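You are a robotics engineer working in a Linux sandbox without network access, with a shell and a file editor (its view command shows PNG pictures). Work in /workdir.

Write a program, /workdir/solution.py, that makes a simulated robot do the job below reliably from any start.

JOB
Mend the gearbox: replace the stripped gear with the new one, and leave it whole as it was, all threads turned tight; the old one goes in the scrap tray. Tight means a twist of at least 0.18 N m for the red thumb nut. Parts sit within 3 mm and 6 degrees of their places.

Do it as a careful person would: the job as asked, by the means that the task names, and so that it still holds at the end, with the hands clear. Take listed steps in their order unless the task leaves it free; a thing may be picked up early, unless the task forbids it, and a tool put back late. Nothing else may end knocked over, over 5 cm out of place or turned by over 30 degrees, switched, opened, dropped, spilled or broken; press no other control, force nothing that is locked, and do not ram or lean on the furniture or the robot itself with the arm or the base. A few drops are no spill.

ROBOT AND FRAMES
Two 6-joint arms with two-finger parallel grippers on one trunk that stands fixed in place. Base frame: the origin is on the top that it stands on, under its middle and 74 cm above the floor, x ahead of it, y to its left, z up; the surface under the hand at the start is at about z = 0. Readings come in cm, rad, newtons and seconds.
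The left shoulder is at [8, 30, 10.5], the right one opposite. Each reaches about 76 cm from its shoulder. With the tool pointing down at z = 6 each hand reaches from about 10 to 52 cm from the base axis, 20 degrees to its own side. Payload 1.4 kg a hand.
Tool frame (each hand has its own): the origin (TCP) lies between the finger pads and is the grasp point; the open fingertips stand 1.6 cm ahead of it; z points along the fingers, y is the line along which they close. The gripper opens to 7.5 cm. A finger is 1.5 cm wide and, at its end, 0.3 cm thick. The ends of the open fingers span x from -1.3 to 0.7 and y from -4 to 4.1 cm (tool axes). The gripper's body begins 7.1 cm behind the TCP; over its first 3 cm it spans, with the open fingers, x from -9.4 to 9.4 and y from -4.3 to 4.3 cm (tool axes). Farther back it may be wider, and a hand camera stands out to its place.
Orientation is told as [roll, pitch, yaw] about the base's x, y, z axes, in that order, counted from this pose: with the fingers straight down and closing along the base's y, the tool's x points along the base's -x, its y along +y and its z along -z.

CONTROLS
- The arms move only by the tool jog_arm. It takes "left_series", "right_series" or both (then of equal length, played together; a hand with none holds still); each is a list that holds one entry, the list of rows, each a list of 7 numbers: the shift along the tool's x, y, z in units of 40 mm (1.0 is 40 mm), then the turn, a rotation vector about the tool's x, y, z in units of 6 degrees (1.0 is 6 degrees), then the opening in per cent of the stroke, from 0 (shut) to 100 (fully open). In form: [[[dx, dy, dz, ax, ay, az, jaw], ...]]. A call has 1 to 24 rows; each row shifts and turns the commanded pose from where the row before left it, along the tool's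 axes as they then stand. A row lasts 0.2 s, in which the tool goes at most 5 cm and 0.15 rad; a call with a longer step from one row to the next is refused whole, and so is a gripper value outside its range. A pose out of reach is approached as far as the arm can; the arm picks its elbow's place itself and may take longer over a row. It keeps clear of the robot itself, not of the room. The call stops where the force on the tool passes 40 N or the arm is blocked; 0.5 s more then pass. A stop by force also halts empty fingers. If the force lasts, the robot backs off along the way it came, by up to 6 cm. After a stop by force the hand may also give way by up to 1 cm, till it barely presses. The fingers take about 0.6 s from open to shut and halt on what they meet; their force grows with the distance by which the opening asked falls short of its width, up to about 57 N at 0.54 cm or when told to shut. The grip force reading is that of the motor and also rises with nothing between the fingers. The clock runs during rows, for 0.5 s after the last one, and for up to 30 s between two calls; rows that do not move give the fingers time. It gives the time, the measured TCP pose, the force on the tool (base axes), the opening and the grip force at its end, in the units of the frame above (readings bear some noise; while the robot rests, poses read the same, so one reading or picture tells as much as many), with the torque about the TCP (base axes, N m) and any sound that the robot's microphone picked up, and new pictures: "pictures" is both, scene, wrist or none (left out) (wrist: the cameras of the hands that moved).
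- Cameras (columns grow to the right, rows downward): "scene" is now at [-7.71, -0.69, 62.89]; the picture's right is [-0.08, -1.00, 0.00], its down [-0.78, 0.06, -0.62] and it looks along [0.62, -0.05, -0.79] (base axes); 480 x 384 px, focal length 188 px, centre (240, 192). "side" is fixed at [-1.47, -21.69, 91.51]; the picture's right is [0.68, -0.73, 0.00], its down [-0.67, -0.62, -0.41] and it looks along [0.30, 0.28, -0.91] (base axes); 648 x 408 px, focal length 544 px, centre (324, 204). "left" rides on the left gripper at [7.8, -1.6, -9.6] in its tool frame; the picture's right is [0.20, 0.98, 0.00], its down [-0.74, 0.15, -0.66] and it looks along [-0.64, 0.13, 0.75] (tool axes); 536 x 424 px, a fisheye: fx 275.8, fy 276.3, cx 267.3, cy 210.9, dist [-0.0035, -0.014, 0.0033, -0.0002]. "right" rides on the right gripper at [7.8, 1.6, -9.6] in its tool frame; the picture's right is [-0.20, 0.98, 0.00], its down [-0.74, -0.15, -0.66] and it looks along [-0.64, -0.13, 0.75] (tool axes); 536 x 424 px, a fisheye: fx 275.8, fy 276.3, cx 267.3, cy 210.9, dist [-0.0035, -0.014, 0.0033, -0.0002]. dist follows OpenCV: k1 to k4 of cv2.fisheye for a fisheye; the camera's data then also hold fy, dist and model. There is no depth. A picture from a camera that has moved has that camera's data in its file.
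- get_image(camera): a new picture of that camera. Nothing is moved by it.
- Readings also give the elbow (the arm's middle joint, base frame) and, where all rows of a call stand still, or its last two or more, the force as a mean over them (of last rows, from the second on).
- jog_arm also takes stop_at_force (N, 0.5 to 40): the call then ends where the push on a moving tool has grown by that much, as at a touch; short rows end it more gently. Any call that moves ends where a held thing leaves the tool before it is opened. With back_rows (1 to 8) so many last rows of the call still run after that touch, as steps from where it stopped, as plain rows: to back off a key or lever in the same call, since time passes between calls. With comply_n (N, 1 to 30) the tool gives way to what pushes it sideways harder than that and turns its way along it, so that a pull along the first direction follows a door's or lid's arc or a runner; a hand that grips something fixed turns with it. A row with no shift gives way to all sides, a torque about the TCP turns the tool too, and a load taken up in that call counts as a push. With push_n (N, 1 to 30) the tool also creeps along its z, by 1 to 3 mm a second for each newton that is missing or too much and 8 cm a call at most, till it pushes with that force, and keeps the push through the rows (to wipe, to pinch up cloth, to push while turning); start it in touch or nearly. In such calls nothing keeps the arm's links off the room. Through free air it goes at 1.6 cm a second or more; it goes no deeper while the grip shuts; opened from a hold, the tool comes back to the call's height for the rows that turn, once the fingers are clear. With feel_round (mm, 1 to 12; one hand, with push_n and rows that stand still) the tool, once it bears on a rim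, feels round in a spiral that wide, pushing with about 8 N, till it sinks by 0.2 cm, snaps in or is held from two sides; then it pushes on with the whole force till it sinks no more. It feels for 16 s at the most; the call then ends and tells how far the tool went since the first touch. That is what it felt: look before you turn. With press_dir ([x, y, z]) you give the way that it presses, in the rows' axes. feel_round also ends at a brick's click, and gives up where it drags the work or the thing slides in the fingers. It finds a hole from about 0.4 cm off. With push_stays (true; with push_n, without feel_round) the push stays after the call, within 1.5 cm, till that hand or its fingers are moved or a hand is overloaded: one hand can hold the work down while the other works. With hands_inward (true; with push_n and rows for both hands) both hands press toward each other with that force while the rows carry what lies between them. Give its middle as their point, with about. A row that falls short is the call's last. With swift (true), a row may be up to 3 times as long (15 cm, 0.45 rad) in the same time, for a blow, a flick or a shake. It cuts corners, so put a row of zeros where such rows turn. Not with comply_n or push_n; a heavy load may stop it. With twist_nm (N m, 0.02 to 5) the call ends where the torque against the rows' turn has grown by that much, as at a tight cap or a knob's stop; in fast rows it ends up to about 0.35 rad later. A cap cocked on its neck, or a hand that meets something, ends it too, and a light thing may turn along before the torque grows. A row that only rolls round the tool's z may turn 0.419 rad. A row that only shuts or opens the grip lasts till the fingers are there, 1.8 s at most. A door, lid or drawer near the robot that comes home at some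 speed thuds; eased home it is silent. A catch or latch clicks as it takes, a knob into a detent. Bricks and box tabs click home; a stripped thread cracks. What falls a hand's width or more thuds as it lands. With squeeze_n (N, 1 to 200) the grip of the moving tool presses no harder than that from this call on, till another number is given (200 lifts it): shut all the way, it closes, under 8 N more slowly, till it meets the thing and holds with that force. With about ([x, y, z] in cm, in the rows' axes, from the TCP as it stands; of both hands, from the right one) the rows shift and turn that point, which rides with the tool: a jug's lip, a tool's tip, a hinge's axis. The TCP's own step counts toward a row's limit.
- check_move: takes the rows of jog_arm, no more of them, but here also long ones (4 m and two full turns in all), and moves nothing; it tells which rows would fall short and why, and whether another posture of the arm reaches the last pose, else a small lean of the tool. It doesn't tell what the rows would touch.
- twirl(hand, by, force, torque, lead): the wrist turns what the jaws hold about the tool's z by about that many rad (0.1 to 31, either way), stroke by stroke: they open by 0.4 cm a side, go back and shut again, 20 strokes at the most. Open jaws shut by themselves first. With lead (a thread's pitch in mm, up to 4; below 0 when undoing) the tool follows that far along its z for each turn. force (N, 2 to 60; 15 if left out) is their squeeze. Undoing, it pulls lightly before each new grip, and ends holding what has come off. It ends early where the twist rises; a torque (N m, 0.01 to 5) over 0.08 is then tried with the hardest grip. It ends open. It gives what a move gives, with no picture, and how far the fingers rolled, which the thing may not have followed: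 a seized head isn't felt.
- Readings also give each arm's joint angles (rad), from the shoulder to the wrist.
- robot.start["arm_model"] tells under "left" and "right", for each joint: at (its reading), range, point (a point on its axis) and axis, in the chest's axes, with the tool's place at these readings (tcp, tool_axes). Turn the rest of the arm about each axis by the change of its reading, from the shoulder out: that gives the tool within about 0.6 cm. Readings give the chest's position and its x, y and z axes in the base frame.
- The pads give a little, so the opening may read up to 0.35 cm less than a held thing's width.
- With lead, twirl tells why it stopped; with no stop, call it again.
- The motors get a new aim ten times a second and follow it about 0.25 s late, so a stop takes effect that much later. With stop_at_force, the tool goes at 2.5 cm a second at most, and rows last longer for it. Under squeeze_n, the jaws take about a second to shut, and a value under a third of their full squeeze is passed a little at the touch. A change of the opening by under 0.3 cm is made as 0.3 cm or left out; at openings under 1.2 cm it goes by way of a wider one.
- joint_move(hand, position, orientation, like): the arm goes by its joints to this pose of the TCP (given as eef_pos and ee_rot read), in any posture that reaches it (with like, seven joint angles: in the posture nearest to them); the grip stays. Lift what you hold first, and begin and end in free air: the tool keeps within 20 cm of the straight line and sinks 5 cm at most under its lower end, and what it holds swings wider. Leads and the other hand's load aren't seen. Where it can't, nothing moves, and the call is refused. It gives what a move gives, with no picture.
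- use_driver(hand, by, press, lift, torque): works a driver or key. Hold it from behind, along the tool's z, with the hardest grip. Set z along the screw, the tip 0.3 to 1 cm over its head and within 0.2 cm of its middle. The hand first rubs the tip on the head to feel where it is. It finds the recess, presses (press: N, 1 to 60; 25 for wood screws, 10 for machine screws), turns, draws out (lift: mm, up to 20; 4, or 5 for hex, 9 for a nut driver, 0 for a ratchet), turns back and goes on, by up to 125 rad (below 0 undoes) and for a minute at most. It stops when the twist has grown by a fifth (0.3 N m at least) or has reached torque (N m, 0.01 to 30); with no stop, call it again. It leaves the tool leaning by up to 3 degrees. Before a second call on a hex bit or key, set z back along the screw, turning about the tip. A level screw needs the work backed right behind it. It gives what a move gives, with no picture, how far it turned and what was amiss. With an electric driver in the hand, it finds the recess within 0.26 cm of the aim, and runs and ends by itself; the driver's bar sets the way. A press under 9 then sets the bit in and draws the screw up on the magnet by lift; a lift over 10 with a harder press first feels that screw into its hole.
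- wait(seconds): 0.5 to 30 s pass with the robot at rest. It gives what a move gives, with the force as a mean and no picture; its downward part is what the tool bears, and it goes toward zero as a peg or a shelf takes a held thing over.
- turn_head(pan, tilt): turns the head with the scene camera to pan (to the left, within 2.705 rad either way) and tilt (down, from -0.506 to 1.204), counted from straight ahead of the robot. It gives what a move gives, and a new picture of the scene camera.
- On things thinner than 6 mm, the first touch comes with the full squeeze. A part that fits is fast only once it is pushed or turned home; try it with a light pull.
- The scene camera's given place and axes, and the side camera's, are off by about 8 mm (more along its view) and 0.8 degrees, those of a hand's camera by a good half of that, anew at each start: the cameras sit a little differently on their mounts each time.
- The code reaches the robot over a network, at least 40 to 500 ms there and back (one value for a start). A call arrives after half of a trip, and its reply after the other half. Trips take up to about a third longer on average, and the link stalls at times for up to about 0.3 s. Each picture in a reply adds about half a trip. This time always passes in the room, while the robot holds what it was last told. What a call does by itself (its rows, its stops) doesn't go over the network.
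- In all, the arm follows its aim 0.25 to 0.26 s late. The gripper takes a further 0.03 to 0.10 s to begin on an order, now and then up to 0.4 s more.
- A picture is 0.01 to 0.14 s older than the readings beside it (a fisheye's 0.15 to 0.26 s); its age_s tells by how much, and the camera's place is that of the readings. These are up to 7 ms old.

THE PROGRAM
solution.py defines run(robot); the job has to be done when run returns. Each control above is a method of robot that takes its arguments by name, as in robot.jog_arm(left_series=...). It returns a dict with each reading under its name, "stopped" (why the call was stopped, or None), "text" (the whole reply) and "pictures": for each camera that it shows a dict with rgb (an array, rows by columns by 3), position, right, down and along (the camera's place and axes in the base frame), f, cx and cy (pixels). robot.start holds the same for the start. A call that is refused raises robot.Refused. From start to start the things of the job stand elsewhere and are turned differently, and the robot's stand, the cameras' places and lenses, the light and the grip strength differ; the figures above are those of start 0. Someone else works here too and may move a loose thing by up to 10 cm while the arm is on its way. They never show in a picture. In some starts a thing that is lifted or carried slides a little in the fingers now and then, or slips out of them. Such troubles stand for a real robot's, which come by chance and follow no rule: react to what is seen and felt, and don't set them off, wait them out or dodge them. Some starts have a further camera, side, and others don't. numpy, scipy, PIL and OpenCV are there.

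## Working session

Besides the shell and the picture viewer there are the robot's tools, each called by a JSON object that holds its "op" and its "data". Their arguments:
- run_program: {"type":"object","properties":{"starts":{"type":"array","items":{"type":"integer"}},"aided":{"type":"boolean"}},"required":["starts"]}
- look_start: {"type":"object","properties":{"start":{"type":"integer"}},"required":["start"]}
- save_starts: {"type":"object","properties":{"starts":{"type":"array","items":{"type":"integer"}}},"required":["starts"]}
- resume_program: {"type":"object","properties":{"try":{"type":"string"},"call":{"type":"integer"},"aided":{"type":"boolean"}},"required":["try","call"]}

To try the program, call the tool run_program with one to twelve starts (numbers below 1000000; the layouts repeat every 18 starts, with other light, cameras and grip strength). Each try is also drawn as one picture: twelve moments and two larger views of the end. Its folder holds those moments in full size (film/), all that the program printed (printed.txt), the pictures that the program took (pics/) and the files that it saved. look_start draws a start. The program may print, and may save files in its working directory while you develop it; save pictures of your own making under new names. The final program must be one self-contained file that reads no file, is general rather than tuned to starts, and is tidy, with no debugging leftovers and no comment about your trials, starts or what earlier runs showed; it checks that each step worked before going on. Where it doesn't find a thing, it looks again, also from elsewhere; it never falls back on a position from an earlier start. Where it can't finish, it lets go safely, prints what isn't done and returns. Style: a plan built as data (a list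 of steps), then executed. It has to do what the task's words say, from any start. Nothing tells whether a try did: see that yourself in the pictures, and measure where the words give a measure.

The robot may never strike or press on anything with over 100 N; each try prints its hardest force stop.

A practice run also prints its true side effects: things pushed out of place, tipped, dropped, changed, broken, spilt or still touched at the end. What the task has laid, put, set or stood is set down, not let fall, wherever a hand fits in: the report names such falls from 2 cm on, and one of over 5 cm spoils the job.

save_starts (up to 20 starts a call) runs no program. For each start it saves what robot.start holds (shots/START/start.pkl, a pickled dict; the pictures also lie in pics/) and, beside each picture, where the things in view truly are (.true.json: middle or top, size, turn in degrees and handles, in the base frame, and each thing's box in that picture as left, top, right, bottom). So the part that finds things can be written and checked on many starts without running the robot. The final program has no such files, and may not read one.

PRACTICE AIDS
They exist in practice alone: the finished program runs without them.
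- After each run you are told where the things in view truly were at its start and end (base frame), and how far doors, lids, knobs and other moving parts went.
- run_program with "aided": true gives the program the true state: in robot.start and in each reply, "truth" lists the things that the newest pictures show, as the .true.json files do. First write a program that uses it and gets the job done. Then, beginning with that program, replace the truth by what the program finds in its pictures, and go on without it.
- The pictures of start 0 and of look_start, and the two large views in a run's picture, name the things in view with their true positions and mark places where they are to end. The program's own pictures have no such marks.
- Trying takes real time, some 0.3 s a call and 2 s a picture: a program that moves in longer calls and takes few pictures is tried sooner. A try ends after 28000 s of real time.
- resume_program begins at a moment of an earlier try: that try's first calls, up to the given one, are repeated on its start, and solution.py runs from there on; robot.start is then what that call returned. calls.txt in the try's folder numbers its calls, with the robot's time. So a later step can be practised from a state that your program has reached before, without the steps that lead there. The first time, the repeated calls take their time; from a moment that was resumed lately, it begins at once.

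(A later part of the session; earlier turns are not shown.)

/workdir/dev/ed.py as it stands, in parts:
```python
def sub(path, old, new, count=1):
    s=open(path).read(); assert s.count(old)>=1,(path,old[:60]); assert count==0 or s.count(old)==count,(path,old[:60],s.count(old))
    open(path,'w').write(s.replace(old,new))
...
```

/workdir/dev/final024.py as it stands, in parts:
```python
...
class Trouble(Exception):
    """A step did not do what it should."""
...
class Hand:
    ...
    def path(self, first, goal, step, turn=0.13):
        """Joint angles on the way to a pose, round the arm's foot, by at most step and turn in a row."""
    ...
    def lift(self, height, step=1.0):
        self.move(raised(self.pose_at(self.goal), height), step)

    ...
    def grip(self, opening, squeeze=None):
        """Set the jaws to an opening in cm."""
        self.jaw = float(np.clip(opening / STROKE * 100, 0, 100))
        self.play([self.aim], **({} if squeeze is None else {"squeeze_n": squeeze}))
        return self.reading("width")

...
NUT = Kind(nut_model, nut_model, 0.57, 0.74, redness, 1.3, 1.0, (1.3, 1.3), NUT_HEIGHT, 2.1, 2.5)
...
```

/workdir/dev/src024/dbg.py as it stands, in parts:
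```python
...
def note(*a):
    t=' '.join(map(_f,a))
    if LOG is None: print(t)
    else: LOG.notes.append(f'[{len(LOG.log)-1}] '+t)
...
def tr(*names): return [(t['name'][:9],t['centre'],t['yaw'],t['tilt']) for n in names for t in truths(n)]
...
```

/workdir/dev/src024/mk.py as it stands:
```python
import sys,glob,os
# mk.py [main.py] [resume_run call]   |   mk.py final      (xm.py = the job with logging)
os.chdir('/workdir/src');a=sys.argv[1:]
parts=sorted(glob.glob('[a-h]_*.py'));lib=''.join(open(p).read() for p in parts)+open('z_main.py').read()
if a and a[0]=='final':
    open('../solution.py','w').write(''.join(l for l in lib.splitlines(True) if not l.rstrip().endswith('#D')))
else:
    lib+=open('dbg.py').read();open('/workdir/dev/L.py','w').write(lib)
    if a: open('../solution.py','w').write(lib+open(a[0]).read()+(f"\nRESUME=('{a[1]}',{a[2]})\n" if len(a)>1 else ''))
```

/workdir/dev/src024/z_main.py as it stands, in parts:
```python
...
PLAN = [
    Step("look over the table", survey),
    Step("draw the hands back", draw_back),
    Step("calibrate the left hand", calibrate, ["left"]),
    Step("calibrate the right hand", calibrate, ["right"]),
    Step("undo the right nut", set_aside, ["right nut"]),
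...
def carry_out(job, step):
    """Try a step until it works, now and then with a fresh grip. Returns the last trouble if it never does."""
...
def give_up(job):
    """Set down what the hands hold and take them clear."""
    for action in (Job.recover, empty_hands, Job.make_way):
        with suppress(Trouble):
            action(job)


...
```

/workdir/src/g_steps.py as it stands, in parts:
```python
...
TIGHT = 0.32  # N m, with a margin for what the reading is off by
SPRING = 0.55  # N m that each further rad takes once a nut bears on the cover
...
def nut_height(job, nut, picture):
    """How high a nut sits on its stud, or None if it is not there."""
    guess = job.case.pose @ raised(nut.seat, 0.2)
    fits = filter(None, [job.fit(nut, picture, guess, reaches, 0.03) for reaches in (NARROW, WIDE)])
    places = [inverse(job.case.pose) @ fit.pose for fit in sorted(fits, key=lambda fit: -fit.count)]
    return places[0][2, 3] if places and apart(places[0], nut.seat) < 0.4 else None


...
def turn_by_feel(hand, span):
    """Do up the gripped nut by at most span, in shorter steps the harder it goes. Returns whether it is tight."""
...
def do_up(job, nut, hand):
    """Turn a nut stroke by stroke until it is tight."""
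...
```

View /workdir/runs/024_start40/film.png

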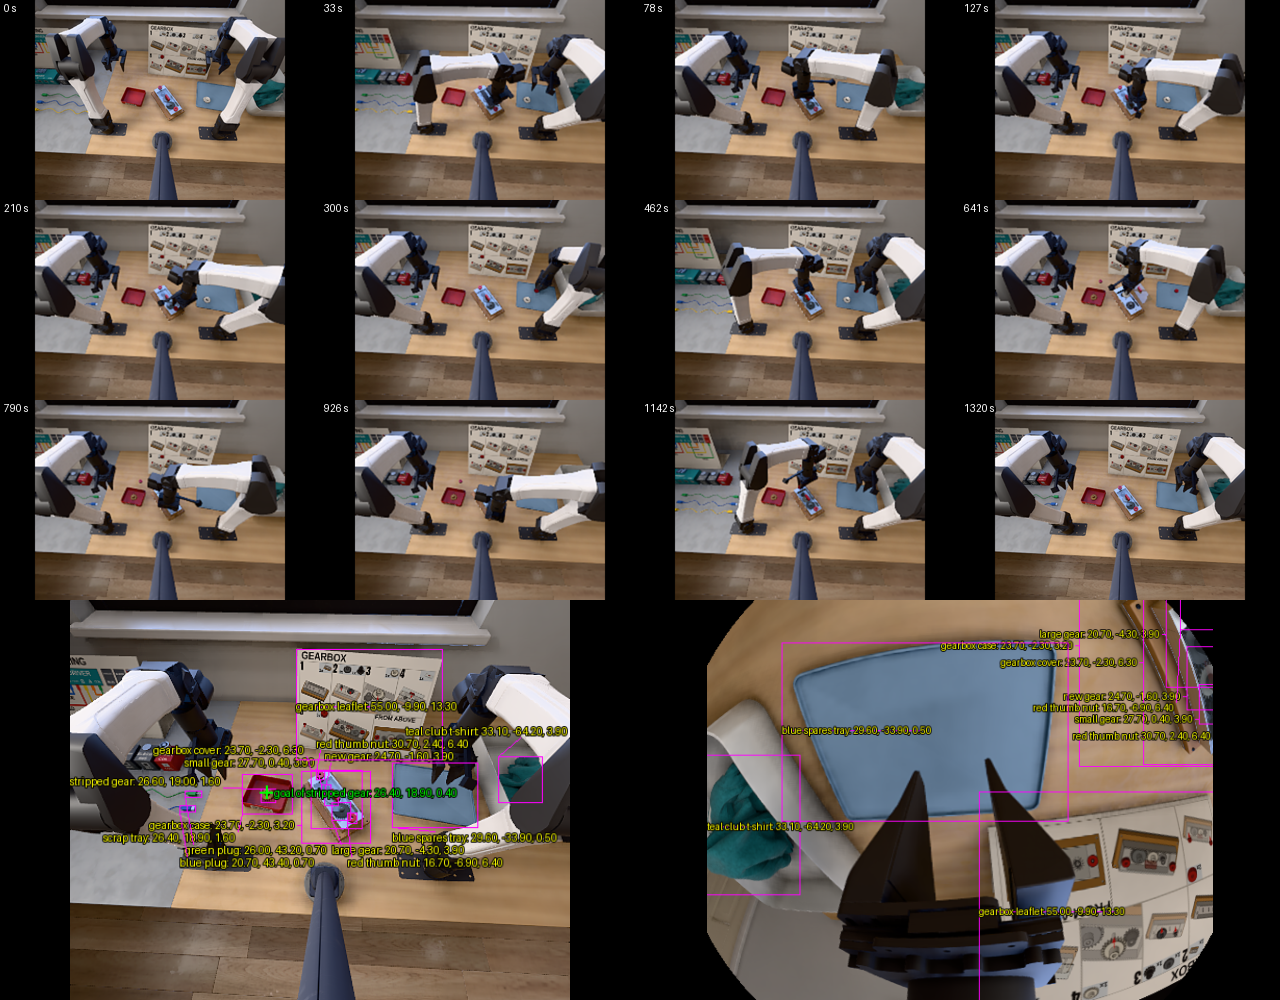

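```bash
cd /workdir && ls runs/024_start37 | head; ls runs/024_start37/pics | wc -l; tail -42 runs/024_start37/calls.txt | cut -c1-330; cat dev/t13.py
```

```text
calls.txt
film
film.png
pics
printed.txt
solution.py
128
648 1355.3 s jog_arm
649 1356.6 s jog_arm
650 1357.8 s jog_arm
651 1358.9 s jog_arm
652 1361.4 s jog_arm
653 1363.8 s jog_arm
654 1366.3 s jog_arm
655 1368.8 s jog_arm
656 1371.0 s jog_arm
657 1372.6 s jog_arm
658 1373.9 s jog_arm
659 1379.8 s jog_arm
660 1382.3 s jog_arm
661 1383.6 s jog_arm
662 1384.8 s jog_arm
663 1385.9 s jog_arm
664 1388.4 s jog_arm
665 1390.9 s jog_arm
666 1393.4 s jog_arm
667 1395.9 s jog_arm
668 1398.2 s jog_arm
669 1399.8 s jog_arm
670 1400.8 s jog_arm
671 1406.5 s jog_arm
672 1408.9 s jog_arm
673 1410.2 s jog_arm
674 1411.4 s jog_arm
675 1412.5 s jog_arm
676 1414.9 s jog_arm
677 1417.4 s jog_arm
678 1419.7 s jog_arm
679 1422.4 s jog_arm
680 1424.7 s jog_arm
681 1426.8 s jog_arm
682 1428.2 s wait
683 1429.6 s wait
684 1430.9 s jog_arm
685 1432.4 s jog_arm
686 1433.7 s wait
687 1434.1 s get_image
688 1440.1 s jog_arm
689 1441.6 s jog_arm
# drops and slides from truth
from L import *
import sys,glob
for d in sorted(glob.glob(f'/workdir/runs/{sys.argv[1]}_start*')):
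    L=load(d.split('/')[-1]);out=[]
    for i,(n,k,o) in enumerate(L):
        if o.get('stopped') and 'left the tool' in o['stopped']:
            side=[s for s in k if 'series' in s][0][:-7];w=L[i-1][2].get(side+'_width') or L[i-2][2].get(side+'_width');name='nut' if w>2.2 else 'cover' if w<1.35 else ' gear'
            def near(j,p):
                ts=[t for t in L[j][2].get('truth') or [] if name in t['name'] and 'centre' in t and t['name'].split()[0] not in('small','large') and (name!=' gear' or t['name'].endswith('gear'))]
                return min(ts,key=lambda t:length(np.subtract(t['centre'][:2],p[:2]))) if ts else None
            p=o[side+'_eef_pos'];p0=(L[i-1][2] if side+'_eef_pos' in L[i-1][2] else L[i-2][2])[side+'_eef_pos']
            t=near(min(i+3,len(L)-1),p);c=[t for t in o['truth'] if 'case' in t['name']]
            print(d.split('start')[-1],i,name,re.search(r'row \d+',o['stopped']).group(),'of',len(k[side+'_series'][0]),'from',np.round(p0,0),'at',np.round(p,0),'->',t and (t['centre'],t['yaw'],t['tilt']),'case',c and (c[0]['centre'][:2],c[0]['yaw']))
```

```bash
cd /workdir && for d in runs/024_start*; do echo $d $(ls $d/pics | wc -l) pics; grep -vE '^[0-9]+ [0-9.]+ s [a-z_]+$' $d/calls.txt | cut -c1-250 | head; done; echo; grep -vE '^[0-9]+ [0-9.]+ s [a-z_]+$' runs/023_start27/calls.txt | cut -c1-250; sed -n 298,332p src/g_steps.py; sed -n 470,495p src/g_steps.py; cat src/z_main.py | sed -n 20,70p
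```

```text
runs/024_start36 134 pics
runs/024_start37 128 pics
runs/024_start38 142 pics
runs/024_start39 130 pics
runs/024_start40 130 pics
runs/024_start41 132 pics

        raise Trouble(f"the {nut.name} has not taken the thread")
    let_go(hand)
    nut.fitted = True


def turn_by_feel(hand, span):
    """Do up the gripped nut by at most span, in shorter steps the harder it goes. Returns whether it is tight."""
    step = 0.12
    while span > 0.05:
        hand.roll(min(step, span))
        twist = hand.twist(TIGHT - 0.08)
        note("turn", step, twist, hand.reading("force"), (hand.aim - hand.joints())[5] * 1e3)  #D
        if twist > TIGHT:
            return True
        span -= step
        step = np.clip((TIGHT + 0.1 - twist) / SPRING, 0.1, 0.7)
    return False


def do_up(job, nut, hand):
    """Turn a nut stroke by stroke until it is tight."""
    (low, high), height = straddle(job, hand, nut, 1)
    note("do up", nut.name, np.degrees(high - low), height)  #D
    while height > COVER_TOP - 0.4:
        start = at_stud(job, nut, max(height, COVER_TOP), high)
        hand.move(start, 1)
        hand.settle(start, 0.12, 1)
        close_on(hand, nut, 200)
        tight = turn_by_feel(hand, high - low)
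        note("stroke", height, tight, tr("case"))  #D
        hand.grip(NUT.width + 1.2)
        if tight:
            hand.lift(2)
            return
        height -= PITCH * (high - low) / (2 * np.pi)
    seat = job.approach(hand, job.case, options, np.array([0, 15])) @ cover.held
    job.watch(hand, hand.look())
    press_home(job, hand, seat, STUD_TOP - CASE_TOP, 0.02)
    cover.seat = seat
    check_seated(job, hand, cover)


def screw_on(job, nut):
    hand = job.nearest_hand(job.case.pose @ nut.seat)
    if not nut.fitted:
        start_thread(job, nut, hand)
    do_up(job, nut, hand)
    height = nut_height(job, nut, follow_up(job, hand, job.case))
    note("tight at", height)  #D
    if height is None:
        raise Trouble(f"the {nut.name} does not show on its stud")
    if height > COVER_TOP + 0.3:
        unscrew(job, nut, hand)
        raise Trouble(f"the {nut.name} got tight before it was down on the cover")
    Step("take the hands clear", draw_back),
]
TRIES = 8


def empty_hands(job):
    """Set down what the hands hold."""
    for hand in job.hands.values():
        if hand.load:
            park(job, hand, [hand])


def carry_out(job, step):
    """Try a step until it works, now and then with a fresh grip. Returns the last trouble if it never does."""
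    for attempt in range(1, TRIES + 1):
        try:
            note("==", step.words)  #D
            stash(job, step)  #D
            job.recover()
            if attempt % 3 == 0:
                empty_hands(job)
            step.action(job, *map(job.named, step.names))
            return None
        except Trouble as trouble:
            last = trouble
            note("TROUBLE", trouble)  #D
    return last


def give_up(job):
    """Set down what the hands hold and take them clear."""
    for action in (Job.recover, empty_hands, Job.make_way):
        with suppress(Trouble):
            action(job)


def run(robot):
    job = Job(robot)
    for index, step in enumerate(PLAN):
        trouble = carry_out(job, step)
        if trouble:
            give_up(job)
            print(f"Stopped: {trouble}. Not done: {'; '.join(step.words for step in PLAN[index:])}.")
            return
    print("The gearbox is mended.")
```

```bash
cd /workdir && python3 - <<'E'
import sys; sys.path.insert(0,'dev')
from ed import *
sub('src/g_steps.py','''    """Do up the gripped nut by at most span, in shorter steps the harder it goes. Returns whether it is tight."""
    step = 0.12
    while span > 0.05:
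''','''    """Do up the gripped nut by at most span, in shorter steps the harder it goes. Returns the twist reached."""
    step, twist = 0.12, 0.0
    while span > 0.05 and twist <= TIGHT:
''')
sub('src/g_steps.py','''        if twist > TIGHT:
            return True
        span -= step
        step = np.clip((TIGHT + 0.1 - twist) / SPRING, 0.1, 0.7)
    return False
''','''        span -= step
        step = np.clip((TIGHT + 0.1 - twist) / SPRING, 0.1, 0.7)
    return twist
''')
sub('src/g_steps.py','''    """Turn a nut stroke by stroke until it is tight."""''','''    """Turn a nut stroke by stroke until it is tight. Returns the twist reached."""''')
sub('src/g_steps.py','''        tight = turn_by_feel(hand, high - low)
        note("stroke", height, tight, tr("case"))  #D
        hand.grip(NUT.width + 1.2)
        if tight:
            hand.lift(2)
            return
''','''        twist = turn_by_feel(hand, high - low)
        note("stroke", height, twist > TIGHT, tr("case"))  #D
        hand.grip(NUT.width + 1.2)
        if twist > TIGHT:
            hand.lift(2)
            return twist
''')
sub('src/g_steps.py','''    do_up(job, nut, hand)
    height = nut_height(job, nut, follow_up''','''    twist = do_up(job, nut, hand)
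    height = nut_height(job, nut, follow_up''')
sub('src/g_steps.py','''        raise Trouble(f"the {nut.name} got tight before it was down on the cover")
''','''        raise Trouble(f"the {nut.name} got tight before it was down on the cover")
    print(f"The {nut.name} is tight at {twist:.2f} N m.")
''')
sub('src/z_main.py','''    """Try a step until it works, now and then with a fresh grip. Returns the last trouble if it never does."""''','''    """Try a step until it works, now and then with a fresh grip. Returns whether it did."""''')
sub('src/z_main.py','''            return None
        except Trouble as trouble:
            last = trouble
            note("TROUBLE", trouble)  #D
    return last
''','''            return True
        except Trouble as trouble:
            print(f"Attempt {attempt} to {step.words} failed: {trouble}.")
            note("TROUBLE", trouble)  #D
    return False
''')
sub('src/z_main.py','''        trouble = carry_out(job, step)
        if trouble:
            give_up(job)
            print(f"Stopped: {trouble}. Not done: {'; '.join(step.words for step in PLAN[index:])}.")
''','''        if not carry_out(job, step):
            give_up(job)
            print(f"Not done: {'; '.join(step.words for step in PLAN[index:])}.")
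''')
E
python3 src/mk.py final && python3 dev/t25.py && python3 -m py_compile solution.py && diff dev/final024.py solution.py; mkdir -p dev/src025 && cp src/*.py dev/src025/ && cp solution.py dev/final025.py; md5sum solution.py
```

```text
unused local redness {'colours'}
unused local greyness {'colours'}
unused local blueness {'colours'}
unused def run
attrs never read set()
1480,1482c1480,1482
<     """Do up the gripped nut by at most span, in shorter steps the harder it goes. Returns whether it is tight."""
<     step = 0.12
<     while span > 0.05:
---
>     """Do up the gripped nut by at most span, in shorter steps the harder it goes. Returns the twist reached."""
>     step, twist = 0.12, 0.0
>     while span > 0.05 and twist <= TIGHT:
1485,1486d1484
<         if twist > TIGHT:
<             return True
1489c1487
<     return False
---
>     return twist
1493c1491
<     """Turn a nut stroke by stroke until it is tight."""
---
>     """Turn a nut stroke by stroke until it is tight. Returns the twist reached."""
1500c1498
<         tight = turn_by_feel(hand, high - low)
---
>         twist = turn_by_feel(hand, high - low)
1502c1500
<         if tight:
---
>         if twist > TIGHT:
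1504c1502
<             return
---
>             return twist
1649c1647
<     do_up(job, nut, hand)
---
>     twist = do_up(job, nut, hand)
1655a1654
>     print(f"The {nut.name} is tight at {twist:.2f} N m.")
1688c1687
<     """Try a step until it works, now and then with a fresh grip. Returns the last trouble if it never does."""
---
>     """Try a step until it works, now and then with a fresh grip. Returns whether it did."""
1695c1694
<             return None
---
>             return True
1697,1698c1696,1697
<             last = trouble
<     return last
---
>             print(f"Attempt {attempt} to {step.words} failed: {trouble}.")
>     return False
1711,1712c1710
<         trouble = carry_out(job, step)
<         if trouble:
---
>         if not carry_out(job, step):
1714c1712
<             print(f"Stopped: {trouble}. Not done: {'; '.join(step.words for step in PLAN[index:])}.")
---
>             print(f"Not done: {'; '.join(step.words for step in PLAN[index:])}.")
dee5e9a9d504cfee375f4d086f159d1c  solution.py
```

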